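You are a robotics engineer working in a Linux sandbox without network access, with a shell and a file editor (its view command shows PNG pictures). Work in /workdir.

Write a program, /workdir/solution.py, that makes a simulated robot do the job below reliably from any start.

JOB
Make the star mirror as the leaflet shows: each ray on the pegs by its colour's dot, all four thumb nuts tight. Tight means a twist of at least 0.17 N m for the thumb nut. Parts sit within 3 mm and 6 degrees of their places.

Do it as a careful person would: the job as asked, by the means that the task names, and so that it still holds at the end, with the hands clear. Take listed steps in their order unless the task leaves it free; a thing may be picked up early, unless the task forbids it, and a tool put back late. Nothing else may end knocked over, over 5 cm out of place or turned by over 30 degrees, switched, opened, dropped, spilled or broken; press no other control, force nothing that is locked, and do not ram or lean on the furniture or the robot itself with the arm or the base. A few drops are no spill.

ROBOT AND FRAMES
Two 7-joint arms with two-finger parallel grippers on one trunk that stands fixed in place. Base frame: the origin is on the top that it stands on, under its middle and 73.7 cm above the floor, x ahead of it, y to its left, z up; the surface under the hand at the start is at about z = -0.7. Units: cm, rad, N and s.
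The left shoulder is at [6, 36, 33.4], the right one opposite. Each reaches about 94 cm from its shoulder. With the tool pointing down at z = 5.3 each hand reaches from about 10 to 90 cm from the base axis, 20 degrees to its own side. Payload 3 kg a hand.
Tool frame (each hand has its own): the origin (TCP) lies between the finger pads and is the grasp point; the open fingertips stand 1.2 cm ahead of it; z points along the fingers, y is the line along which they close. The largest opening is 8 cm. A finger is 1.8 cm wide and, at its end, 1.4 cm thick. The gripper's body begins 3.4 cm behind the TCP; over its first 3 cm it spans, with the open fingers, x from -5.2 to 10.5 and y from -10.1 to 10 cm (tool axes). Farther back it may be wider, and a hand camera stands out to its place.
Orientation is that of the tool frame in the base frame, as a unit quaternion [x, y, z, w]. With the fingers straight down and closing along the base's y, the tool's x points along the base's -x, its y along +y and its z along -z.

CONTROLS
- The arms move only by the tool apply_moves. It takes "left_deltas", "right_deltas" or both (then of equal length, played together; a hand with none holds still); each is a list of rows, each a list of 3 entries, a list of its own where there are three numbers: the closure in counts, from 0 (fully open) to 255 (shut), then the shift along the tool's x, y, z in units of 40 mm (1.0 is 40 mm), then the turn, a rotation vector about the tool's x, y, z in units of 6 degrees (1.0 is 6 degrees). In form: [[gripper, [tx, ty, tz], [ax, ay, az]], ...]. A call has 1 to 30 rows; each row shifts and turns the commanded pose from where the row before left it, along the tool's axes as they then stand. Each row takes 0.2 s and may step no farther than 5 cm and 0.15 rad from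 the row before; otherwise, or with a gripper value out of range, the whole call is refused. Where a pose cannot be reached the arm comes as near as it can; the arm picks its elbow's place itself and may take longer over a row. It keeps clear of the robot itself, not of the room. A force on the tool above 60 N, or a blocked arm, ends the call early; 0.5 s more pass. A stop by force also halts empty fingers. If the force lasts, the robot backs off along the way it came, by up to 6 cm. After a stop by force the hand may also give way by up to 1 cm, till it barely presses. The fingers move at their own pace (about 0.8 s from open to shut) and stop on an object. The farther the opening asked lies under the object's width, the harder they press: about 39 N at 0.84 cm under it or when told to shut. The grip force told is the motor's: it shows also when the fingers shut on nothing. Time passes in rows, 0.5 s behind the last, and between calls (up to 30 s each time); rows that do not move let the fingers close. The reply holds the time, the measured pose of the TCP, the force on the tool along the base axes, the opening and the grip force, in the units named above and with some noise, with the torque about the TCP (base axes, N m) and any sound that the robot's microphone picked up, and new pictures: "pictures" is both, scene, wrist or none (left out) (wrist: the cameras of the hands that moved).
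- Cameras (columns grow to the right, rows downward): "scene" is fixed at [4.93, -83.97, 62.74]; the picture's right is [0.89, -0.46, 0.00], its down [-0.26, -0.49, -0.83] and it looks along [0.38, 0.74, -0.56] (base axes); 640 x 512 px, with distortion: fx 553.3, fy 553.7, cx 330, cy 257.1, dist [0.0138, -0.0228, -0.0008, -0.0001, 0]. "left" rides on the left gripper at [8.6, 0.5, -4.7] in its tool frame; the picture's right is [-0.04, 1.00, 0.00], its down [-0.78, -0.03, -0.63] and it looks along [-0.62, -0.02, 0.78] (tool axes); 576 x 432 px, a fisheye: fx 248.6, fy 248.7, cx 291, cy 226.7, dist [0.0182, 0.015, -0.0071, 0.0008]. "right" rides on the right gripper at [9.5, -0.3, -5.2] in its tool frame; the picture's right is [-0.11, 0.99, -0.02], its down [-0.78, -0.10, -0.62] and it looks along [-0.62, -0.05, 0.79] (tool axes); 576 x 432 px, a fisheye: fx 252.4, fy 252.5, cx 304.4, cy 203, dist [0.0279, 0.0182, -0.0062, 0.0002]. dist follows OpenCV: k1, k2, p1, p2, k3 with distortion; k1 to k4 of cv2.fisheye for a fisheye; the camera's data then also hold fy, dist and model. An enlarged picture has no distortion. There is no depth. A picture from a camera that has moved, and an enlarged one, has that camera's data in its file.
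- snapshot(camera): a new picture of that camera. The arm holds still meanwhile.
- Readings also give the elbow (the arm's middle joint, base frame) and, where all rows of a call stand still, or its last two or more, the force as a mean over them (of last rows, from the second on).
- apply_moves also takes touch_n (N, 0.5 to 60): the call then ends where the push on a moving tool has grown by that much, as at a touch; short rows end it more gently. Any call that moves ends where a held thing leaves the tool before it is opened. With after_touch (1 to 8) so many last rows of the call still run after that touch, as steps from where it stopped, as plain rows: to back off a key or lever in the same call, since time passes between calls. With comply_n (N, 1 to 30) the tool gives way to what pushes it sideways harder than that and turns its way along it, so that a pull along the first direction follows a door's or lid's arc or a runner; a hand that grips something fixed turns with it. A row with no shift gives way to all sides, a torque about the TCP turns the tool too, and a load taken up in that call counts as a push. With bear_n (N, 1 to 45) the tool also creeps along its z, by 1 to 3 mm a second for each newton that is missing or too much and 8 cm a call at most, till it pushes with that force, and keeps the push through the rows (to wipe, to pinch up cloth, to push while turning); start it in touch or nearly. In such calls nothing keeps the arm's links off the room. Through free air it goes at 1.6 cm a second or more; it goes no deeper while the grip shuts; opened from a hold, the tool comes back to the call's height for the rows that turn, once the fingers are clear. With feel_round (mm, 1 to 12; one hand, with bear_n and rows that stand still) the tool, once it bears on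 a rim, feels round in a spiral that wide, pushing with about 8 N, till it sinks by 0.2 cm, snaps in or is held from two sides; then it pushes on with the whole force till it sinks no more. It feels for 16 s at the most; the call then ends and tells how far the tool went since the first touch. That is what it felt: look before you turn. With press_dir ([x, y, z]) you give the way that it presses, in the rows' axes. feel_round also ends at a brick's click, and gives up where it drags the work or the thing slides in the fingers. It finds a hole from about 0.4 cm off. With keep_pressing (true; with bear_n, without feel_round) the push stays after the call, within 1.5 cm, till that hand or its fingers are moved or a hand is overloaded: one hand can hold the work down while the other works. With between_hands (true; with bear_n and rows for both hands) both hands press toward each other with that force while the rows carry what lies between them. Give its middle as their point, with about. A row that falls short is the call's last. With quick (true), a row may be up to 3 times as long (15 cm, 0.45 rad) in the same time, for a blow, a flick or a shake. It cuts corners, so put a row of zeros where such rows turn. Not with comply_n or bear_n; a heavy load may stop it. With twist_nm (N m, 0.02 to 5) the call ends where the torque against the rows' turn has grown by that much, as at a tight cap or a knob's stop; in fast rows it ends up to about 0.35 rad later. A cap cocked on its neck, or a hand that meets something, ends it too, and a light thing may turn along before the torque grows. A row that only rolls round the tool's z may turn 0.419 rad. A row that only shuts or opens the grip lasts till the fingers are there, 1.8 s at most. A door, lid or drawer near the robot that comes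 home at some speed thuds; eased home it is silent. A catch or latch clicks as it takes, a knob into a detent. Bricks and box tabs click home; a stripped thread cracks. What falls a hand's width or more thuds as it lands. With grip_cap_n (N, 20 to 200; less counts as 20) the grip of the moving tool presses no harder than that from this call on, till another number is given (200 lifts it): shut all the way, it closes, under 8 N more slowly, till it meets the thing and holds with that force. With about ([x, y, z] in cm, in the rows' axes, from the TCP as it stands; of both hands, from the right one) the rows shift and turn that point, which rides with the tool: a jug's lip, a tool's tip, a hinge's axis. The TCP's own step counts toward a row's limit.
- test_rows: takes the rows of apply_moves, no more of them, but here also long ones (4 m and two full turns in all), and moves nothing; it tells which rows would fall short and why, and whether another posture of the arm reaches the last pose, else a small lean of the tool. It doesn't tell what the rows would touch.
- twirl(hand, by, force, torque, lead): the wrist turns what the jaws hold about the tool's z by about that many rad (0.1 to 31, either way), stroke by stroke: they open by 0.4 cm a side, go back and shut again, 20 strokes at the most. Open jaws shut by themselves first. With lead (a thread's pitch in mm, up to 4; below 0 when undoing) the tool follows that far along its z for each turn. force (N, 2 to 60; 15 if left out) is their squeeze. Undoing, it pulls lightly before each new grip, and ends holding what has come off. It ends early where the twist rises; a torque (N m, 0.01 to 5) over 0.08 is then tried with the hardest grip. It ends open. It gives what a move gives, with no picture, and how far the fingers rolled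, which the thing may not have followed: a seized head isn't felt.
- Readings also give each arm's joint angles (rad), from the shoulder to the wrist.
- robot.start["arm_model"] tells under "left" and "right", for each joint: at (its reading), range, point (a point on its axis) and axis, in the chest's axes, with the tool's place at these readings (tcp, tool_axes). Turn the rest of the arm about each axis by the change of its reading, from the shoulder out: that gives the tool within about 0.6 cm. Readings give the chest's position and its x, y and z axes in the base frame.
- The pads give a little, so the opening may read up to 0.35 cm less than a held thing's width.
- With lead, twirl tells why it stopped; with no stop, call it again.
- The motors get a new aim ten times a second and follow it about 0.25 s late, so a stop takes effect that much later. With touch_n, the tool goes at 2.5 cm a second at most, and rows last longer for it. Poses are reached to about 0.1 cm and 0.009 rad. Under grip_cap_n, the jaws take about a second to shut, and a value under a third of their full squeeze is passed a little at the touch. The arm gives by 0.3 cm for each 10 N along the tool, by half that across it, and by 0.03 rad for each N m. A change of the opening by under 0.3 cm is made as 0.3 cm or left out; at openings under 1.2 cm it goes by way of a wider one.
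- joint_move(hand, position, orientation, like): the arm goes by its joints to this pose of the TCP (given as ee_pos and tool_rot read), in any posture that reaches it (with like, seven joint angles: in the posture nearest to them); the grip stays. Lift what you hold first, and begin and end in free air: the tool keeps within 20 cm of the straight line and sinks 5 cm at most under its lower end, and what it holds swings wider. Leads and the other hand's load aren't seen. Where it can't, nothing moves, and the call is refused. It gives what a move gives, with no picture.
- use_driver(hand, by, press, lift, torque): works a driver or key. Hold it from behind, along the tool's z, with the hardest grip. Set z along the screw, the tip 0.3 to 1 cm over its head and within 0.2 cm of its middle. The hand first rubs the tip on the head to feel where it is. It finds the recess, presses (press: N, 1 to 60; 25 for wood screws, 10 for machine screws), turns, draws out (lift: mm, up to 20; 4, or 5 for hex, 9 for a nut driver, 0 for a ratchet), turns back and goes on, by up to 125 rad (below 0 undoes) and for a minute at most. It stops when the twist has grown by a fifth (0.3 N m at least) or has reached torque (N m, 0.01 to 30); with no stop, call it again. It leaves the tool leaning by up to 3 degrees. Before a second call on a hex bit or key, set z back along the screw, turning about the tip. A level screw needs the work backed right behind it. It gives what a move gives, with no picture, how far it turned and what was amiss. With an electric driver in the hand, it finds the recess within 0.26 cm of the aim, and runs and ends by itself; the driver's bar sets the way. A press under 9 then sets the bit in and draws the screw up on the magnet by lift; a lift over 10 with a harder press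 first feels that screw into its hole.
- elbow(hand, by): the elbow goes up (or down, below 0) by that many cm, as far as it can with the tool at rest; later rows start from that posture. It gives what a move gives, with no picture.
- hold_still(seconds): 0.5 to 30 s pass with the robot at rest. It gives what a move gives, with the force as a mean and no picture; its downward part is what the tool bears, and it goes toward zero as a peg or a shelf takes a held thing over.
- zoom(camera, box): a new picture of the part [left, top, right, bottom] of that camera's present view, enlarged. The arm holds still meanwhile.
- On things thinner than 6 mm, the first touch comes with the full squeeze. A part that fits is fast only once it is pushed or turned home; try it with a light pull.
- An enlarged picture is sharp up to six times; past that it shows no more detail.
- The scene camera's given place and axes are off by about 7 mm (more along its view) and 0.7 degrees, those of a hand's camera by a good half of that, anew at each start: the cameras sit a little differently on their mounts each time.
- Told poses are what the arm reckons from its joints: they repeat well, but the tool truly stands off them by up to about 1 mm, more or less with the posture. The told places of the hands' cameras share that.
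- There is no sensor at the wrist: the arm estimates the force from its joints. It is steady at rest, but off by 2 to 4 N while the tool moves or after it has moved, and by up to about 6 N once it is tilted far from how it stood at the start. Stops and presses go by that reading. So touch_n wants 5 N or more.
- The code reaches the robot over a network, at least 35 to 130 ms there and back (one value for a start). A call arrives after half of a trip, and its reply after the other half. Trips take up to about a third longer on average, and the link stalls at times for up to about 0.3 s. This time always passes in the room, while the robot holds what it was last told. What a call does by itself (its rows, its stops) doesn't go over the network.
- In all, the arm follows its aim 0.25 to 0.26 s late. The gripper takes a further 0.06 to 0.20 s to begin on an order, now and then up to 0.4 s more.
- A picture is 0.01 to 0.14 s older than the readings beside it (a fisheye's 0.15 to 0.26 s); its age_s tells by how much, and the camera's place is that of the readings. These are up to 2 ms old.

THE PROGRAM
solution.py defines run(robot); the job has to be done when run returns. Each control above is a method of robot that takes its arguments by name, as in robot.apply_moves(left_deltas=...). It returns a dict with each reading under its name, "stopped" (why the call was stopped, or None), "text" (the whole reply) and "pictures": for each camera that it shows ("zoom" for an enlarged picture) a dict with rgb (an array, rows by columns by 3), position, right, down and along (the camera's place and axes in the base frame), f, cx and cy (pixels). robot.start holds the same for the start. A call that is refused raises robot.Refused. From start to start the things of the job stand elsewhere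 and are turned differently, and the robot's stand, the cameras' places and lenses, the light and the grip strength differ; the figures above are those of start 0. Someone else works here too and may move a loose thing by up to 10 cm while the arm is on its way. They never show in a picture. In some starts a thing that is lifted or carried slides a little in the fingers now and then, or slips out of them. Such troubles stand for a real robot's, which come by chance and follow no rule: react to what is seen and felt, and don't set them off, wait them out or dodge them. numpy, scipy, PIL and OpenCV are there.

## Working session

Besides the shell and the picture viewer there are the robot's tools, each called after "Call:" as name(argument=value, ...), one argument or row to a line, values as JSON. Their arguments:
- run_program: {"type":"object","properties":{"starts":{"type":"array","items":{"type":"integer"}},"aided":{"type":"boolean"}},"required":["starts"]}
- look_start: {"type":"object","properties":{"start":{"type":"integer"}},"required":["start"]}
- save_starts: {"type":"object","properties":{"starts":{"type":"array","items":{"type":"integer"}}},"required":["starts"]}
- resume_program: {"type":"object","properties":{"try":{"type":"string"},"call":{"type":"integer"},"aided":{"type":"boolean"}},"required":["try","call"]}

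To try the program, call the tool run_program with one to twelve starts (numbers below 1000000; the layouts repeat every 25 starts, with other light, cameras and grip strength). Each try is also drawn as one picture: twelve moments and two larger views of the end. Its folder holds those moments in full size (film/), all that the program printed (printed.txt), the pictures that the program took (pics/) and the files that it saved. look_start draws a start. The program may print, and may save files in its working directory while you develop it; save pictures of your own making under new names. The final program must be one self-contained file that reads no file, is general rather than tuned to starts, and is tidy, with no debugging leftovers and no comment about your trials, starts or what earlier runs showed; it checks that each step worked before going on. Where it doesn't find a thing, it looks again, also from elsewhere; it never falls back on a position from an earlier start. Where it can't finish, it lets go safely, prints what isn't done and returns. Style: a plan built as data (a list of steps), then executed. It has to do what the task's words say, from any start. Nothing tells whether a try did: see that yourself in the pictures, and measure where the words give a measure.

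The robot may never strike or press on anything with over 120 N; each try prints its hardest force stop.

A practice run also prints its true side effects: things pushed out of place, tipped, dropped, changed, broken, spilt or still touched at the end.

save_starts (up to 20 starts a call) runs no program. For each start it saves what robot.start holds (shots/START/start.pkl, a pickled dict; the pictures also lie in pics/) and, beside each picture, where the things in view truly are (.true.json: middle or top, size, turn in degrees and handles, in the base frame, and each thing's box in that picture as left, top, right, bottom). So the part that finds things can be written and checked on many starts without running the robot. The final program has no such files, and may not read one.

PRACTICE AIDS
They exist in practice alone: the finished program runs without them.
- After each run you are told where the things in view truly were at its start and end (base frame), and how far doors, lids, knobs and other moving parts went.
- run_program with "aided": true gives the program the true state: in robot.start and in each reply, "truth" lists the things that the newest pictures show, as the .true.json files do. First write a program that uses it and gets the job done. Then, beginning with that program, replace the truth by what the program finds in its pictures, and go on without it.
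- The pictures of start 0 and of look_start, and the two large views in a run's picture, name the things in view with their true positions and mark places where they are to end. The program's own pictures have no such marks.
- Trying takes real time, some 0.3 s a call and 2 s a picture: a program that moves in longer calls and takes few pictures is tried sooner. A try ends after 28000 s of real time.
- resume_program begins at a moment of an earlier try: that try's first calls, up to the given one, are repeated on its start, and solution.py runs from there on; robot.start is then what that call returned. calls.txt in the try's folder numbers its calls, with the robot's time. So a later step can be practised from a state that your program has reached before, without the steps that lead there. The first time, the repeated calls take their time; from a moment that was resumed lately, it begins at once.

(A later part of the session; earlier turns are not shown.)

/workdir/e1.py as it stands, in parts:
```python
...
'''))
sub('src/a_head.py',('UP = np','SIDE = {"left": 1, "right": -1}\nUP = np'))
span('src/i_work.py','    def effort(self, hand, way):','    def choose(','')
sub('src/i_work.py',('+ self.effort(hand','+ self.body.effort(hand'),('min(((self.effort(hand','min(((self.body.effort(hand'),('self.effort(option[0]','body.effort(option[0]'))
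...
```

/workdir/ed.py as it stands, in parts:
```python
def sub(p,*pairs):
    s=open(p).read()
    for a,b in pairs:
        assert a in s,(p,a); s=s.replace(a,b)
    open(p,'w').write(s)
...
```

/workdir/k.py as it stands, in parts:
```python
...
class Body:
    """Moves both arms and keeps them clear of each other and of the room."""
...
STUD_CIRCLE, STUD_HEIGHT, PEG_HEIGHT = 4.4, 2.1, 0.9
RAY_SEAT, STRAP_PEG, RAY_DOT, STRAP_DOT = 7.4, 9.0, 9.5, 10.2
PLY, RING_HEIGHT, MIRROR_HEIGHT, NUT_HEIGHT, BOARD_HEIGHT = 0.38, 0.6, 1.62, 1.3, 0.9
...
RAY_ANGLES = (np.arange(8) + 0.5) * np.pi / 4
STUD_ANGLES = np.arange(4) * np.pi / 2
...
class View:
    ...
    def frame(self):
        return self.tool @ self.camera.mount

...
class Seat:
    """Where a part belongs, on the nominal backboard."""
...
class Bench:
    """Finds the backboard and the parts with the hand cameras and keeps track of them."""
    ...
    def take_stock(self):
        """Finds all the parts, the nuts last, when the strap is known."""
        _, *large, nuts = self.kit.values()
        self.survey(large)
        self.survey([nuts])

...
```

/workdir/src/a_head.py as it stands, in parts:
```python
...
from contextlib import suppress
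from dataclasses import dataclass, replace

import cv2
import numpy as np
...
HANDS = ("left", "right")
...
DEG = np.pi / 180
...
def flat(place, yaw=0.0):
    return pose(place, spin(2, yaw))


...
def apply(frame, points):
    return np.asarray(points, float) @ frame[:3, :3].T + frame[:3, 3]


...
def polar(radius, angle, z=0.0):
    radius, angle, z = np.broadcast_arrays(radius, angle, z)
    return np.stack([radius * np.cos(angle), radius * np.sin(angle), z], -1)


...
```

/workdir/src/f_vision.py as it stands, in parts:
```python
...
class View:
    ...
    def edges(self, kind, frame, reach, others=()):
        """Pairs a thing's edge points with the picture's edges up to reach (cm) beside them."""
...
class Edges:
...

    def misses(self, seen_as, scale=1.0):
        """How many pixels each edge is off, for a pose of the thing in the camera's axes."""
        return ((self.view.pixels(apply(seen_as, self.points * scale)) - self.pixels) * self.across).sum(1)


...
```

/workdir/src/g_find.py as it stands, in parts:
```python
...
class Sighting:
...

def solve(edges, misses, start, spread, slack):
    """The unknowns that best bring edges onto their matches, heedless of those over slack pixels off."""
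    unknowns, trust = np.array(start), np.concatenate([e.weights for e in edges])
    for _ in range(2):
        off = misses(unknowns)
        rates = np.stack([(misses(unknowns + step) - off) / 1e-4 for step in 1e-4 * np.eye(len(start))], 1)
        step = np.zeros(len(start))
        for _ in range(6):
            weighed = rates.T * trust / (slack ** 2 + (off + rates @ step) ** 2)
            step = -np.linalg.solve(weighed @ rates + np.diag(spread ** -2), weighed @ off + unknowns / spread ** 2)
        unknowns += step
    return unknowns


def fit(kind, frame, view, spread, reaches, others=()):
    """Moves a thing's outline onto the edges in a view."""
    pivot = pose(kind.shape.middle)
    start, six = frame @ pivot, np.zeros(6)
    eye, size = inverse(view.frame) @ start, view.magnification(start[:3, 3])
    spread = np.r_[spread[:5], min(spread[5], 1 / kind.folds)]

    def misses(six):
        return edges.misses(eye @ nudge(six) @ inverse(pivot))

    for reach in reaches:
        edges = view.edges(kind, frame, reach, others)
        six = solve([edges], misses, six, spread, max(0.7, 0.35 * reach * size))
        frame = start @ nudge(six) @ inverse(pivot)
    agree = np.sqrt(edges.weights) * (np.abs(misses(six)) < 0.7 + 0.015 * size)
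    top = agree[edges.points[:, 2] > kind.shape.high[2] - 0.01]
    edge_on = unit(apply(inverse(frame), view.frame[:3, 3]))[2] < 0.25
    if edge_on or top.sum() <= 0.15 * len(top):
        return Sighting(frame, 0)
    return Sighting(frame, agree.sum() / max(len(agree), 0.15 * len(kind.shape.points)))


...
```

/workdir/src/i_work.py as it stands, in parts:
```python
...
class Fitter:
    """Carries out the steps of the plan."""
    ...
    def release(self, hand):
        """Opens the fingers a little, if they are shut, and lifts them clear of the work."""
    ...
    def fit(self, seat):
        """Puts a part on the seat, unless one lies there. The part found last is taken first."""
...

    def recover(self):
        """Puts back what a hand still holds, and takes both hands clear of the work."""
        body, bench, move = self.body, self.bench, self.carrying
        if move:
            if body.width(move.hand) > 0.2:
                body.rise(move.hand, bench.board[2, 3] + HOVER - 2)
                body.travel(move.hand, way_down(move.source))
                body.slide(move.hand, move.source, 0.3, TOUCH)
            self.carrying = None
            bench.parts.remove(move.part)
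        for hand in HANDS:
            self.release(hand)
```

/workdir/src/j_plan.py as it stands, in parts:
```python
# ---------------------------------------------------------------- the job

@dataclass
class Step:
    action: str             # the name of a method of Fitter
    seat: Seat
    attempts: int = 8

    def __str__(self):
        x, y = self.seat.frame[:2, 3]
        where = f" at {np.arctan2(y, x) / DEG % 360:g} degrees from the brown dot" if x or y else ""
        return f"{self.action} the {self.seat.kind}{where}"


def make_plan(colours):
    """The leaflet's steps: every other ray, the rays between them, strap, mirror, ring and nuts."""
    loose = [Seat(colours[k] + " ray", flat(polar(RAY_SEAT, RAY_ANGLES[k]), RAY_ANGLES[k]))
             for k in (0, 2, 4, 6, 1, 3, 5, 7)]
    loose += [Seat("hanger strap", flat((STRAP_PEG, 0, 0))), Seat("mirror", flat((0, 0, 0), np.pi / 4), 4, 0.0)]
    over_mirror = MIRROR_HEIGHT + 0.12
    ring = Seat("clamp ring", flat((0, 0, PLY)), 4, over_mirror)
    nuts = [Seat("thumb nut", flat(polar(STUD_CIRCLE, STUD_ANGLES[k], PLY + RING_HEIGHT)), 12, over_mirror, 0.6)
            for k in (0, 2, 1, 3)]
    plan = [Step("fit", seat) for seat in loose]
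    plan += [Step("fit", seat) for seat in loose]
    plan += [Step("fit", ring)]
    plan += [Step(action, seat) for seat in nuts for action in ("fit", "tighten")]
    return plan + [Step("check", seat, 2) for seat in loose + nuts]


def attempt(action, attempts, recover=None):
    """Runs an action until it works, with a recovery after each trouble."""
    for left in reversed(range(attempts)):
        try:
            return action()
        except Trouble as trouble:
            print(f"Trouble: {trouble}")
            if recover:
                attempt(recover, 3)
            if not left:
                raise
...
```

```bash
cd /workdir && ls runs/032_start136 | head -20; ls runs/032_start136/film; ls runs/032_start136/pics | wc -l; ls runs/032_start136/pics | sed -n 1,400p | tr '\n' ' '; cat mont.py; cat dev.py
```

```text
calls.txt
film
film.png
log.txt
pics
printed.txt
solution.py
v0006.jpg
v0011.jpg
v0014.jpg
v0017.jpg
v0020.jpg
v0023.jpg
v0026.jpg
v0036.jpg
v0039.jpg
v0042.jpg
v0045.jpg
v0048.jpg
v0051.jpg
00_0s.png
01_25s.png
02_61s.png
03_84s.png
04_109s.png
05_157s.png
06_195s.png
07_273s.png
08_340s.png
09_421s.png
10_582s.png
11_640s.png
330
000_left.json 000_left.png 000_right.json 000_right.png 000_scene.json 000_scene.png 005_left.json 005_left.png 006_right.json 006_right.png 007_zoom.json 007_zoom.png 013_zoom.json 013_zoom.png 016_zoom.json 016_zoom.png 020_zoom.json 020_zoom.png 023_zoom.json 023_zoom.png 027_zoom.json 027_zoom.png 030_zoom.json 030_zoom.png 043_zoom.json 043_zoom.png 046_zoom.json 046_zoom.png 050_zoom.json 050_zoom.png 053_zoom.json 053_zoom.png 057_zoom.json 057_zoom.png 060_zoom.json 060_zoom.png 073_left.json 073_left.png 074_zoom.json 074_zoom.png 079_zoom.json 079_zoom.png 080_zoom.json 080_zoom.png 081_zoom.json 081_zoom.png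 082_zoom.json 082_zoom.png 083_zoom.json 083_zoom.png 084_zoom.json 084_zoom.png 085_zoom.json 085_zoom.png 086_zoom.json 086_zoom.png 088_zoom.json 088_zoom.png 089_zoom.json 089_zoom.png 090_zoom.json 090_zoom.png 091_zoom.json 091_zoom.png 092_zoom.json 092_zoom.png 093_zoom.json 093_zoom.png 094_zoom.json 094_zoom.png 095_zoom.json 095_zoom.png 096_zoom.json 096_zoom.png 097_zoom.json 097_zoom.png 098_zoom.json 098_zoom.png 099_zoom.json 099_zoom.png 100_zoom.json 100_zoom.png 101_zoom.json 101_zoom.png 102_zoom.json 102_zoom.png 103_zoom.json 103_zoom.png 104_zoom.json 104_zoom.png 106_zoom.json 106_zoom.png 107_zoom.json 107_zoom.png 108_zoom.json 108_zoom.png 113_zoom.json 113_zoom.png 116_zoom.json 116_zoom.png 123_zoom.json 123_zoom.png 127_left.json 127_left.png 130_zoom.json 130_zoom.png 137_left.json 137_left.png 138_zoom.json 138_zoom.png 144_zoom.json 144_zoom.png 148_zoom.json 148_zoom.png 155_zoom.json 155_zoom.png 165_zoom.json 165_zoom.png 166_zoom.json 166_zoom.png 170_zoom.json 170_zoom.png 175_zoom.json 175_zoom.png 183_zoom.json 183_zoom.png 186_zoom.json 186_zoom.png 193_zoom.json 193_zoom.png 196_left.json 196_left.png 199_zoom.json 199_zoom.png 207_left.json 207_left.png 208_zoom.json 208_zoom.png 214_zoom.json 214_zoom.png 217_zoom.json 217_zoom.png 226_zoom.json 226_zoom.png 229_right.json 229_right.png 233_zoom.json 233_zoom.png 239_right.json 239_right.png 240_zoom.json 240_zoom.png 247_zoom.json 247_zoom.png 250_zoom.json 250_zoom.png 257_zoom.json 257_zoom.png 260_right.json 260_right.png 263_zoom.json 263_zoom.png 270_right.json 270_right.png 271_zoom.json 271_zoom.png 280_zoom.json 280_zoom.png 283_zoom.json 283_zoom.png 289_zoom.json 289_zoom.png 300_zoom.json 300_zoom.png 303_zoom.json 303_zoom.png 304_zoom.json 304_zoom.png 309_zoom.json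 309_zoom.png 312_zoom.json 312_zoom.png 318_zoom.json 318_zoom.png 321_left.json 321_left.png 324_zoom.json 324_zoom.png 330_left.json 330_left.png 333_zoom.json 333_zoom.png 342_zoom.json 342_zoom.png 345_zoom.json 345_zoom.png 346_zoom.json 346_zoom.png 350_zoom.json 350_zoom.png 353_zoom.json 353_zoom.png 361_zoom.json 361_zoom.png 364_zoom.json 364_zoom.png 370_zoom.json 370_zoom.png 374_left.json 374_left.png 377_zoom.json 377_zoom.png 382_left.json 382_left.png 385_zoom.json 385_zoom.png 390_left.json 390_left.png 393_zoom.json 393_zoom.png 399_left.json 399_left.png 402_zoom.json 402_zoom.png 407_left.json 407_left.png 410_zoom.json 410_zoom.png 418_left.json 418_left.png 425_zoom.json 425_zoom.png 428_zoom.json 428_zoom.png 429_zoom.json 429_zoom.png 432_left.json 432_left.png 433_zoom.json 433_zoom.png 438_zoom.json 438_zoom.png 442_zoom.json 442_zoom.png 448_zoom.json 448_zoom.png 451_left.json 451_left.png 454_zoom.json 454_zoom.png 459_left.json 459_left.png 462_zoom.json 462_zoom.png 468_left.json 468_left.png 471_zoom.json 471_zoom.png 477_left.json 477_left.png 480_zoom.json 480_zoom.png 486_left.json 486_left.png 489_zoom.json 489_zoom.png 496_left.json 496_left.png 499_zoom.json 499_zoom.png 512_zoom.json 512_zoom.png 515_zoom.json 515_zoom.png 516_zoom.json 516_zoom.png 519_left.json 519_left.png 520_zoom.json 520_zoom.png 525_zoom.json 525_zoom.png 528_zoom.json 528_zoom.png 534_zoom.json 534_zoom.png 537_left.json 537_left.png 541_zoom.json 541_zoom.png 547_left.json 547_left.png 548_zoom.json 548_zoom.png 553_left.json 553_left.png 554_zoom.json 554_zoom.png 559_zoom.json 559_zoom.png 562_zoom.json 562_zoom.png 569_zoom.json 569_zoom.png 572_left.json 572_left.png 575_zoom.json 575_zoom.png 581_left.json 581_left.png 582_zoom.json 582_zoom.png 587_left.json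 587_left.png 588_zoom.json 588_zoom.png 594_zoom.json 594_zoom.png 597_zoom.json 597_zoom.png 603_zoom.json 603_zoom.png 606_left.json 606_left.png 609_zoom.json 609_zoom.png 615_left.json 615_left.png 616_zoom.json 616_zoom.png import sys,cv2,numpy as np
def mont(ims,cols=3,out='m.png',scale=1):
    ims=[cv2.imread(i) if isinstance(i,str) else i for i in ims]
    ims=[cv2.cvtColor(i,cv2.COLOR_GRAY2BGR) if i.ndim==2 else i for i in ims]
    if scale!=1: ims=[cv2.resize(i,None,fx=scale,fy=scale,interpolation=cv2.INTER_AREA if scale<1 else cv2.INTER_CUBIC) for i in ims]
    h=max(i.shape[0] for i in ims);w=max(i.shape[1] for i in ims)
    cols=min(cols,len(ims))
    rows=(len(ims)+cols-1)//cols
    M=np.zeros((rows*h,cols*w,3),np.uint8)
    for k,i in enumerate(ims): M[k//cols*h:k//cols*h+i.shape[0],k%cols*w:k%cols*w+i.shape[1]]=i
    cv2.imwrite(out,M)
if __name__=='__main__':
    mont(sys.argv[3:],int(sys.argv[1]),scale=float(sys.argv[2]))
# ---- development logging
import sys,pickle,time,traceback,functools
np.set_printoptions(suppress=True,precision=2,linewidth=200)
DEV=dict(n=0,depth=0,body=None)
def short(x):
    if isinstance(x,np.ndarray) and x.shape==(4,4): return '<%.2f %.2f %.2f y%.1f t%.1f>'%(*x[:3,3],yaw_of(x)/DEG,min(tilt_of(x),np.pi-tilt_of(x))/DEG)
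    if isinstance(x,Kind): return x.name
    if isinstance(x,Part): return x.kind.name+short(x.frame)
    if isinstance(x,Sighting): return 'S%.2f%s'%(x.score,short(x.frame))
    if isinstance(x,(float,np.floating)): return '%.2f'%x
    if isinstance(x,(list,tuple)): return '['+' '.join(short(y) for y in x[:8])+']'
    if isinstance(x,(str,int,bool,np.bool_,np.ndarray)) or x is None: return str(x)
    if isinstance(x,Move): return '{%s %s %s}'%(x.hand,short(x.part),short(x.hold))
    if isinstance(x,Seat): return str(Step('',x))[5:].replace(' degrees from the brown dot','')
    return ''
def say(*a): print(' '*DEV['depth']+' '.join(x if isinstance(x,str) else short(x) for x in a),flush=True)
def logged(f,enter=True):
    @functools.wraps(f)
    def g(*a,**k):
        head=f.__name__+' '+' '.join(short(x) for x in a)
        if enter: say('%s @%.0f #%d'%(head,DEV['body'].now['clock'] if DEV['body'] else 0,DEV['n']))
        DEV['depth']+=1
        try: r=f(*a,**k)
        except Exception as e: say('!!',f.__name__,repr(e)); raise
        finally: DEV['depth']-=1
        if not enter: say(head,'->',r)
        elif r is not None: say(' ->',r)
        return r
    return g
_call=Body.call
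def call(self,name,**k):
    DEV['body']=self
    try: r=_call(self,name,**k)
    except Refusal as e:
        say('ODD refused',name,str(e)[:300],*([self.joints(k['hand']),np.array(k['like'])] if 'like' in k else [])); raise
    DEV['n']+=1
    if name=='joint_move' and np.abs(self.joints(k['hand'])-k['like']).max()>.15: say('ODD posture',self.joints(k['hand']),np.array(k['like']))
    odd=[l[:200] for l in r['text'].split('\n') if l and not l.startswith(('left_','right_','clock','chest','head pan','left joints','right joints','stopped')) and name not in('zoom','snapshot')]
    if r.get('stopped') or odd: say('  #%d'%DEV['n'],name,str(r.get('stopped'))[:100],'ODD '+' | '.join(odd) if odd else '',*[self.tool(h) for h in HANDS if h+'_deltas' in k or k.get('hand')==h])
    return r
Body.call=call
_locate=locate
def locate(kind,frame,view,*a,**k):
    t=time.time(); r=_locate(kind,frame,view,*a,**k); say('locate #%d'%DEV['n'],kind,frame,'->',r,'d',gap(frame,r.frame)*[1,1,1,57,57,57],'%.1fs'%(time.time()-t))
    im=view.rgb[...,::-1].astype('u1').copy()
    for p in view.outline(kind.shape,r.frame,k.get('others',()))[1]: cv2.circle(im,tuple(np.rint(p).astype(int)),1,(0,255,0),-1)
    cv2.putText(im,'%d %.2f'%(DEV['n'],r.score),(5,25),0,.9,(0,0,255),2); cv2.imwrite('v%04d.jpg'%DEV['n'],im)
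    if r.score<.75:
        v=copy.copy(view); v.tints={}; v.soft=None; v.rgb=v.rgb.astype('u1'); c=v.camera; v.camera=None
        pickle.dump((kind.name,kind.shape.radius,frame,vars(v),c.mount,c.white,a,{x:y for x,y in k.items() if x!='others'},[(s.high,f) for s,f in k.get('others',())]),open('v%04d.pkl'%DEV['n'],'wb'))
    return r
def instrument(cls,names,enter=True):
    for n in names.split():
        if hasattr(cls,n): setattr(cls,n,logged(getattr(cls,n),enter))
instrument(Bench,'find_board calibrate survey dot_colours')
instrument(Fitter,'fit check pick insert press tighten straddle set_down relay recover')
instrument(Fitter,'choose confirm wrench',False)
_of=Bench.offsets
def of(self,part,seat):
    r=_of(self,part,seat)
    if sys._getframe(1).f_code.co_name in('confirm','tighten'): say('offsets',r)
    return r
Bench.offsets=of
_wr=Fitter.wrench
def wr(self,hand):
    DEV['tw']=[]; r=_wr(self,hand); say('twists',' '.join(DEV['tw'])); return r
Fitter.wrench=wr
_tw=Body.twist
def tw(self,hand):
    r=_tw(self,hand); DEV['tw'].append('%.2f/%.2f'%(r,self.width(hand))); return r
Body.twist=tw
Body.force=lambda s,h:np.array(s.now[h+'_ft_force'])
_ot=Body.open_to
def ot(self,hand,w,**k):
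    _ot(self,hand,w,**k)
    if w==0: say('closed',self.width(hand),self.now[hand+'_grip_force'],self.force(hand),self.tool(hand),self.joints(hand)[::2])
Body.open_to=ot
_fit=fit
def fit(*a,**k):
    r=_fit(*a,**k); DEV.setdefault('fs',[]).append(r.score); return r
_rb=Bench.refresh_board
def rb(self,hand):
    b=self.board; DEV['fs']=[]; _rb(self,hand); say('board #%d'%DEV['n'],max(DEV['fs']),gap(b,self.board)[[0,1,2,5]]*[1,1,1,57],'' if b is not self.board else 'FAILED')
Bench.refresh_board=rb
def wrapped(main):
    def run(robot):
        old=sys.stdout; sys.stdout=open('log.txt','w'); t=time.time()
        try: main(robot)
        except Exception: traceback.print_exc(file=sys.stdout); print('CRASH',file=old)
        finally:
            print('END',time.time()-t,DEV['body'].now['clock']); sys.stdout.close(); sys.stdout=old
    return run
```

```bash
cd /workdir && P=runs/032_start136/pics; python3 mont.py 3 1 $P/270_right.png $P/321_left.png $P/330_left.png $P/374_left.png $P/432_left.png $P/615_left.png
```

```text
(no output)
```

View /workdir/m.png

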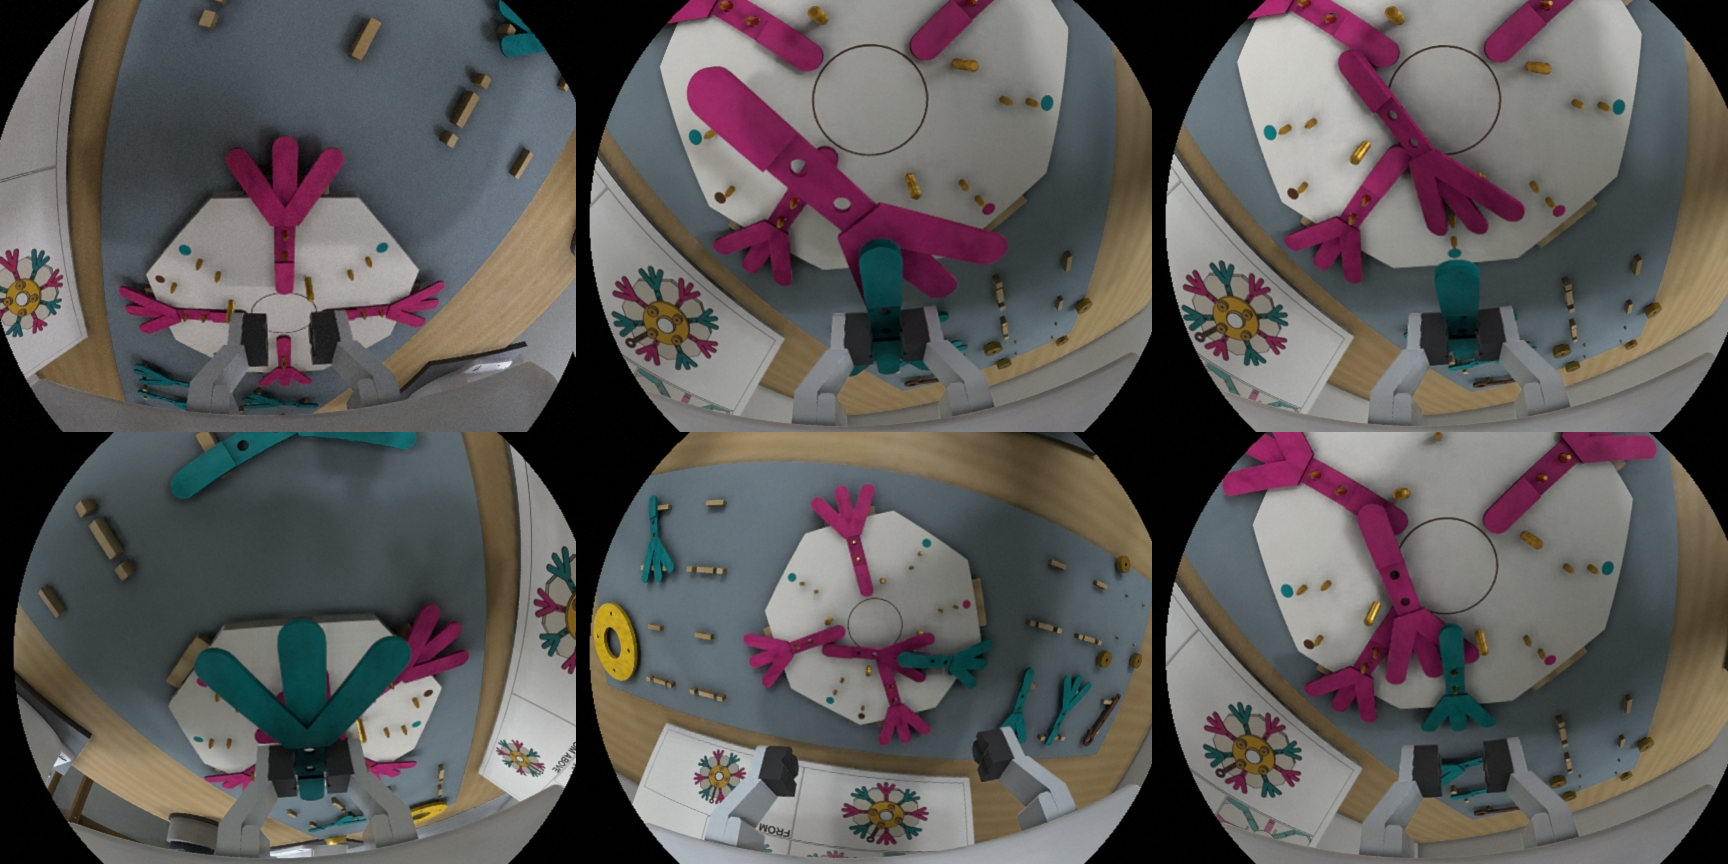

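```bash
cd /workdir && P=runs/032_start101; ls $P/v04[89]* $P/v05*; python3 mont.py 3 1 $P/v0485.jpg $P/v0489.jpg $P/v0499.jpg
```

```text
runs/032_start101/v0485.jpg
runs/032_start101/v0489.jpg
runs/032_start101/v0492.jpg
runs/032_start101/v0499.jpg
runs/032_start101/v0503.jpg
runs/032_start101/v0510.jpg
runs/032_start101/v0514.jpg
runs/032_start101/v0521.jpg
runs/032_start101/v0525.jpg
runs/032_start101/v0532.jpg
runs/032_start101/v0535.jpg
runs/032_start101/v0542.jpg
runs/032_start101/v0546.jpg
runs/032_start101/v0553.jpg
runs/032_start101/v0556.jpg
```

View /workdir/m.png

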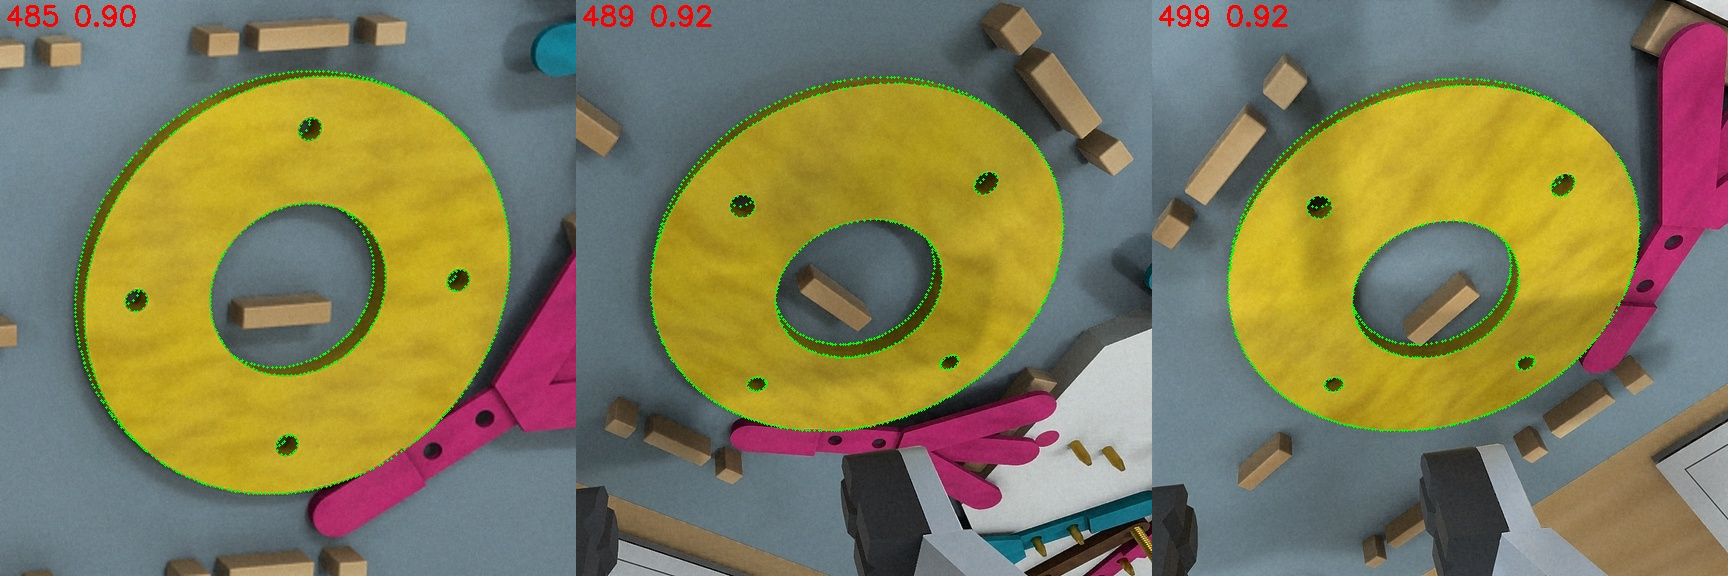

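```bash
cd /workdir && cp -r src src_bak4 && cat ed.py && cat x2.py && python3 - <<'EOF'
from ed import *
sub('src/a_head.py', 'from dataclasses import dataclass, replace\n', 'from dataclasses import dataclass, replace\nfrom functools import partial\n')
sub('src/i_work.py', '''    def recover(self):
        """Puts back''', '''    def let_go(self):
        """Puts back''', '''        for hand in HANDS:
            self.release(hand)
''', '''        for hand in HANDS:
            self.release(hand)

    def recover(self, seats):
        """Lets go, finds what was lost sight of, and refits any of these seats that a trouble has upset."""
        self.let_go()
        self.bench.take_stock()
        for seat in seats:
            self.fit(seat)
''')
open('src/j_plan.py','w').write('''# ---------------------------------------------------------------- the job

@dataclass
class Step:
    action: str             # the name of a method of Fitter
    seat: Seat
    loose: list = ()        # the seats whose parts lie loose and uncovered meanwhile
    attempts: int = 8

    def __str__(self):
        x, y = self.seat.frame[:2, 3]
        where = f" at {np.arctan2(y, x) / DEG % 360:g} degrees from the brown dot" if x or y else ""
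        return f"{self.action} the {self.seat.kind}{where}"


def make_plan(colours):
    """The leaflet's steps: every other ray, the rays between them, strap, mirror, ring and nuts."""
    loose = [Seat(colours[k] + " ray", flat(polar(RAY_SEAT, RAY_ANGLES[k]), RAY_ANGLES[k]))
             for k in (0, 2, 4, 6, 1, 3, 5, 7)]
    loose += [Seat("hanger strap", flat((STRAP_PEG, 0, 0))), Seat("mirror", flat((0, 0, 0), np.pi / 4), 4, 0.0)]
    over_mirror = MIRROR_HEIGHT + 0.12
    ring = Seat("clamp ring", flat((0, 0, PLY)), 4, over_mirror)
    nuts = [Seat("thumb nut", flat(polar(STUD_CIRCLE, STUD_ANGLES[k], PLY + RING_HEIGHT)), 12, over_mirror, 0.6)
            for k in (0, 2, 1, 3)]
    plan = [Step("fit", seat, loose[:k]) for k, seat in enumerate(loose)]
    plan += [Step("check", seat, loose) for seat in loose]
    plan += [Step("fit", ring, loose)]
    plan += [Step(action, seat) for seat in nuts for action in ("fit", "tighten")]
    return plan + [Step("check", seat, attempts=2) for seat in loose + nuts]


def attempt(action, attempts, recover=None):
    """Runs an action until it works, with a recovery before each new try."""
    for left in reversed(range(attempts)):
        try:
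            return action()
        except Trouble as trouble:
            print(f"Trouble: {trouble}")
            if not left:
                raise
        if recover:
            attempt(recover, attempts)


def execute(plan, fitter):
    for k, step in enumerate(plan):
        try:
            attempt(partial(getattr(fitter, step.action), step.seat), step.attempts, partial(fitter.recover, step.loose))
        except Trouble:
            print("Not done:", *plan[k:], sep="\\n  ")
            with suppress(Trouble):
                attempt(fitter.let_go, 3)
            return
    print("The star mirror is assembled and its four nuts are tight.")


def run(robot):
    body = Body(robot)
    bench = Bench(body)
    try:
        attempt(bench.measure, 3)
        colours = attempt(bench.dot_colours, 3)
        attempt(bench.take_stock, 3)
    except Trouble:
        print("Not done: the whole assembly, since the kit could not be made out.")
    else:
        execute(make_plan(colours), Fitter(body, bench))
    try:
        attempt(body.park, 3)
    except Trouble:
        print("The hands are lifted off the work, but not parked.")
''')
EOF
./build.sh dev.py x2.py && echo ok
```

```text
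def sub(p,*pairs):
    s=open(p).read()
    for a,b in pairs:
        assert a in s,(p,a); s=s.replace(a,b)
    open(p,'w').write(s)
def span(p,a,b,new):
    s=open(p).read(); i=s.index(a); j=s.index(b,i+1) if b else len(s)
    open(p,'w').write(s[:i]+new+s[j:])
run=wrapped(run)
okTraceback (most recent call last):
  File "<stdin>", line 2, in <module>
  File "/workdir/ed.py", line 3, in sub
    for a,b in pairs:
        ^^^
ValueError: too many values to unpack (expected 2)
```

```bash
cd /workdir && python3 - <<'EOF'
from ed import *
sub('src/a_head.py', ('from dataclasses import dataclass, replace\n', 'from dataclasses import dataclass, replace\nfrom functools import partial\n'))
sub('src/i_work.py', ('''    def recover(self):
        """Puts back''', '''    def let_go(self):
        """Puts back'''), ('''        for hand in HANDS:
            self.release(hand)
''', '''        for hand in HANDS:
            self.release(hand)

    def recover(self, seats):
        """Lets go, finds what was lost sight of, and refits any of these seats that a trouble has upset."""
        self.let_go()
        self.bench.take_stock()
        for seat in seats:
            self.fit(seat)
'''))
sub('src/f_vision.py', ('def misses(self, seen_as, scale=1.0):','def misses(self, seen_as):'),('apply(seen_as, self.points * scale)','apply(seen_as, self.points)'))
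sub('src/g_find.py', ('''def solve(edges, misses, start, spread, slack):''','''def solve(misses, trust, start, spread, slack):'''),
 ('''    unknowns, trust = np.array(start), np.concatenate([e.weights for e in edges])
''','''    unknowns = np.array(start)
'''),('solve([edges], misses, six,','solve(misses, edges.weights, six,'))
open('src/j_plan.py','w').write('''# ---------------------------------------------------------------- the job

@dataclass
class Step:
    action: str             # the name of a method of Fitter
    seat: Seat
    loose: list = ()        # the seats whose parts lie loose and uncovered meanwhile
    attempts: int = 8

    def __str__(self):
        x, y = self.seat.frame[:2, 3]
        where = f" at {np.arctan2(y, x) / DEG % 360:g} degrees from the brown dot" if x or y else ""
        return f"{self.action} the {self.seat.kind}{where}"


def make_plan(colours):
    """The leaflet's steps: every other ray, the rays between them, strap, mirror, ring and nuts."""
    loose = [Seat(colours[k] + " ray", flat(polar(RAY_SEAT, RAY_ANGLES[k]), RAY_ANGLES[k]))
             for k in (0, 2, 4, 6, 1, 3, 5, 7)]
    loose += [Seat("hanger strap", flat((STRAP_PEG, 0, 0))), Seat("mirror", flat((0, 0, 0), np.pi / 4), 4, 0.0)]
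    over_mirror = MIRROR_HEIGHT + 0.12
    ring = Seat("clamp ring", flat((0, 0, PLY)), 4, over_mirror)
    nuts = [Seat("thumb nut", flat(polar(STUD_CIRCLE, STUD_ANGLES[k], PLY + RING_HEIGHT)), 12, over_mirror, 0.6)
            for k in (0, 2, 1, 3)]
    plan = [Step("fit", seat, loose[:k]) for k, seat in enumerate(loose)]
    plan += [Step("check", seat, loose) for seat in loose]
    plan += [Step("fit", ring, loose)]
    plan += [Step(action, seat) for seat in nuts for action in ("fit", "tighten")]
    return plan + [Step("check", seat, attempts=2) for seat in loose + nuts]


def attempt(action, attempts, recover=None):
    """Runs an action until it works, with a recovery before each new try."""
    for left in reversed(range(attempts)):
        try:
            return action()
        except Trouble as trouble:
            print(f"Trouble: {trouble}")
            if not left:
                raise
        if recover:
            attempt(recover, attempts)


def execute(plan, fitter):
    for k, step in enumerate(plan):
        action = partial(getattr(fitter, step.action), step.seat)
        try:
            attempt(action, step.attempts, partial(fitter.recover, step.loose))
        except Trouble:
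            print("Not done:", *plan[k:], sep="\\n  ")
            with suppress(Trouble):
                attempt(fitter.let_go, 3)
            return
    print("The star mirror is assembled and its four nuts are tight.")


def run(robot):
    body = Body(robot)
    bench = Bench(body)
    try:
        attempt(bench.measure, 3)
        colours = attempt(bench.dot_colours, 3)
        attempt(bench.take_stock, 3)
    except Trouble:
        print("Not done: the whole assembly, since the kit could not be made out.")
    else:
        execute(make_plan(colours), Fitter(body, bench))
    try:
        attempt(body.park, 3)
    except Trouble:
        print("The hands are lifted off the work, but not parked.")
''')
EOF
./build.sh dev.py x2.py && echo ok
```

```text
ok
```

Call:
run_program(
  starts=[161,100,105,186],
)

```text
start 161: the program ran to its end; ended at 1267 s after 1025 calls; force stops 0; side effects: none; picture: runs/033_start161/film.png
truly, at the start (base frame, cm): forked ray middle [38.0, 41.9, 1.1], turned 161.0 degrees; forked ray middle [49.6, 30.3, 1.1], turned -10.0 degrees; forked ray middle [27.3, -2.9, 1.1], turned 178.0 degrees; forked ray middle [35.6, 34.2, 1.1], turned -9.0 degrees; forked ray middle [39.1, -14.6, 1.1], turned 160.0 degrees; forked ray middle [51.2, 38.4, 1.1], turned 161.0 degrees; forked ray middle [41.1, -5.5, 1.1], turned -20.0 degrees; forked ray middle [25.3, -11.1, 1.1], turned 3.0 degrees; hanger strap middle [54.7, 48.3, 1.1], turned -125.0 degrees; round mirror middle [16.8, -25.5, 0.7], turned 173.0 degrees; clamp ring middle [36.8, -23.3, 1.2], turned 71.0 degrees; thumb nut middle [31.2, 47.6, 0.7], turned -125.0 degrees; thumb nut middle [35.3, 61.3, -0.1], turned -20.0 degrees; thumb nut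 middle [44.3, 45.0, 0.7], turned 13.0 degrees; thumb nut middle [45.4, 54.2, 0.7], turned 100.0 degrees; leaflet middle [65.3, 1.3, 13.4], turned -104.0 degrees
truly, at the end (base frame, cm): forked ray middle [46.6, 15.1, 1.2], turned 7.0 degrees; forked ray middle [31.8, 19.0, 1.2], turned 142.0 degrees; forked ray middle [39.5, 5.8, 1.1], turned -84.0 degrees; forked ray middle [43.4, 20.6, 1.2], turned 52.0 degrees; forked ray middle [37.3, 22.1, 1.2], turned 98.0 degrees; forked ray middle [33.4, 7.4, 1.1], turned -128.0 degrees; forked ray middle [30.2, 12.9, 1.2], turned -173.0 degrees; forked ray middle [45.0, 9.0, 1.2], turned -38.0 degrees; hanger strap middle [46.8, 11.7, 1.2], turned -105.0 degrees; round mirror middle [38.3, 13.9, 1.7], turned 88.0 degrees; clamp ring middle [38.4, 14.0, 1.6], turned 75.0 degrees; thumb nut middle [34.3, 15.0, 2.5], turned 94.0 degrees; thumb nut middle [42.5, 12.9, 2.5], turned 66.0 degrees; thumb nut middle [37.3, 9.8, 2.5], turned 39.0 degrees; thumb nut middle [39.5, 18.1, 2.6], turned 20.0 degrees

start 100: the program ran to its end; ended at 1127 s after 915 calls; force stops 0; side effects: none; picture: runs/033_start100/film.png
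truly, at the start (base frame, cm): forked ray middle [28.1, 21.5, 1.1], turned 15.0 degrees; forked ray middle [31.0, -22.4, 1.1], turned -166.0 degrees; forked ray middle [45.6, -29.4, 1.1], turned 16.0 degrees; forked ray middle [44.6, -21.1, 1.1], turned -1.0 degrees; forked ray middle [28.0, 14.0, 1.1], turned 10.0 degrees; forked ray middle [41.9, 22.5, 1.1], turned 15.0 degrees; forked ray middle [42.8, 14.8, 1.1], turned 170.0 degrees; forked ray middle [31.9, -29.9, 1.1], turned -174.0 degrees; hanger strap middle [41.4, 31.8, 1.1], turned 68.0 degrees; round mirror middle [27.0, -41.5, 0.9], turned -39.0 degrees; clamp ring middle [46.4, -38.0, 1.2], turned -102.0 degrees; thumb nut middle [24.6, 34.9, 0.8], turned -161.0 degrees; thumb nut middle [31.5, 30.2, 0.8], turned -47.0 degrees; thumb nut middle [28.6, 39.1, -0.1], turned 166.0 degrees; leaflet middle [64.8, -1.3, 13.5], turned -87.0 degrees; eight-sided backboard middle [36.8, -3.8, 1.6], turned -86.0 degrees
truly, at the end (base frame, cm): forked ray middle [29.6, -7.3, 1.2], turned -155.0 degrees; forked ray middle [44.2, -6.4, 1.2], turned -20.0 degrees; forked ray middle [40.1, -11.0, 1.2], turned -65.0 degrees; forked ray middle [29.3, -1.2, 1.2], turned 160.0 degrees; forked ray middle [43.9, -0.4, 1.2], turned 25.0 degrees; forked ray middle [39.3, 3.6, 1.2], turned 70.0 degrees; forked ray middle [33.4, 3.3, 1.2], turned 115.0 degrees; forked ray middle [34.1, -11.3, 1.2], turned -109.0 degrees; hanger strap middle [45.0, -3.4, 1.2], turned -87.0 degrees; round mirror middle [36.7, -3.9, 1.7], turned -136.0 degrees; clamp ring middle [36.7, -3.8, 1.6], turned -87.0 degrees; thumb nut middle [40.8, -3.6, 2.5], turned -9.0 degrees; thumb nut middle [36.5, 0.2, 2.5], turned 45.0 degrees; thumb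 nut middle [37.0, -7.9, 2.5], turned -96.0 degrees; thumb nut middle [32.7, -4.0, 2.5], turned 93.0 degrees

start 105: the program ran to its end; ended at 1289 s after 970 calls; force stops 0; side effects: none; picture: runs/033_start105/film.png
truly, at the start (base frame, cm): forked ray middle [42.3, -14.5, 1.0], turned 1.0 degrees; forked ray middle [27.0, 21.8, 1.0], turned 179.0 degrees; forked ray middle [40.5, 30.4, 1.0], turned 178.0 degrees; forked ray middle [27.0, 29.4, 1.0], turned 172.0 degrees; forked ray middle [28.2, -23.4, 1.0], turned 3.0 degrees; forked ray middle [28.7, -14.9, 1.0], turned 2.0 degrees; forked ray middle [40.5, 22.1, 1.0], turned 6.0 degrees; forked ray middle [42.7, -22.3, 1.0], turned -176.0 degrees; hanger strap middle [39.8, 39.2, 1.0], turned -81.0 degrees; round mirror middle [28.5, -35.0, 0.8], turned -3.0 degrees; clamp ring middle [43.5, -31.4, 1.1], turned -61.0 degrees; thumb nut middle [19.9, 38.1, 0.7], turned -117.0 degrees; thumb nut middle [22.2, 43.4, 0.7], turned 148.0 degrees; thumb nut middle [27.7, 34.0, 0.7], turned 176.0 degrees; thumb nut middle [32.7, 48.6, -0.2], turned 150.0 degrees; leaflet middle [62.9, 7.1, 12.5], turned -89.0 degrees
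truly, at the end (base frame, cm): forked ray middle [27.3, 0.1, 1.1], turned -156.0 degrees; forked ray middle [37.6, 10.8, 1.1], turned 68.0 degrees; forked ray middle [42.1, 6.5, 1.1], turned 23.0 degrees; forked ray middle [27.2, 6.3, 1.1], turned 158.0 degrees; forked ray middle [37.9, -4.0, 1.1], turned -67.0 degrees; forked ray middle [42.2, 0.4, 1.1], turned -23.0 degrees; forked ray middle [31.5, 10.7, 1.1], turned 113.0 degrees; forked ray middle [31.7, -4.1, 1.1], turned -112.0 degrees; hanger strap middle [43.1, 3.5, 1.1], turned -89.0 degrees; round mirror middle [34.6, 3.3, 1.6], turned -99.0 degrees; clamp ring middle [34.7, 3.4, 1.5], turned 1.0 degrees; thumb nut middle [34.6, 7.5, 2.4], turned -105.0 degrees; thumb nut middle [30.6, 3.2, 2.4], turned 97.0 degrees; thumb nut middle [34.8, -0.8, 2.4], turned 157.0 degrees; thumb nut middle [38.8, 3.4, 2.4], turned -35.0 degrees

start 186: the program ran to its end; ended at 1325 s after 1010 calls; force stops 0; side effects: none; picture: runs/033_start186/film.png
truly, at the start (base frame, cm): forked ray middle [38.0, 41.9, 1.1], turned 161.0 degrees; forked ray middle [49.6, 30.4, 1.1], turned -10.0 degrees; forked ray middle [27.3, -2.9, 1.1], turned 178.0 degrees; forked ray middle [35.6, 34.2, 1.1], turned -9.0 degrees; forked ray middle [39.1, -14.5, 1.1], turned 160.0 degrees; forked ray middle [51.2, 38.5, 1.1], turned 161.0 degrees; forked ray middle [41.1, -5.4, 1.1], turned -20.0 degrees; forked ray middle [25.3, -11.1, 1.1], turned 3.0 degrees; hanger strap middle [54.7, 48.3, 1.1], turned -125.0 degrees; round mirror middle [16.8, -25.5, 0.7], turned 173.0 degrees; clamp ring middle [36.8, -23.3, 1.2], turned 71.0 degrees; thumb nut middle [31.2, 47.6, 0.7], turned -125.0 degrees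; thumb nut middle [35.3, 61.3, -0.1], turned -20.0 degrees; thumb nut middle [44.3, 45.0, 0.7], turned 13.0 degrees; thumb nut middle [45.4, 54.2, 0.7], turned 100.0 degrees; leaflet middle [65.3, 1.3, 13.4], turned -104.0 degrees
truly, at the end (base frame, cm): forked ray middle [46.6, 15.1, 1.2], turned 7.0 degrees; forked ray middle [31.9, 19.0, 1.2], turned 142.0 degrees; forked ray middle [39.5, 5.8, 1.1], turned -83.0 degrees; forked ray middle [43.5, 20.6, 1.2], turned 52.0 degrees; forked ray middle [37.3, 22.2, 1.2], turned 98.0 degrees; forked ray middle [33.4, 7.4, 1.1], turned -127.0 degrees; forked ray middle [30.3, 12.9, 1.2], turned -173.0 degrees; forked ray middle [45.0, 9.0, 1.1], turned -37.0 degrees; hanger strap middle [46.8, 11.8, 1.2], turned -105.0 degrees; round mirror middle [38.4, 13.9, 1.7], turned 87.0 degrees; clamp ring middle [38.4, 13.9, 1.6], turned 75.0 degrees; thumb nut middle [34.3, 15.0, 2.5], turned 84.0 degrees; thumb nut middle [42.5, 12.9, 2.5], turned 65.0 degrees; thumb nut middle [37.3, 9.8, 2.5], turned 29.0 degrees; thumb nut middle [39.5, 18.1, 2.6], turned 13.0 degrees
```

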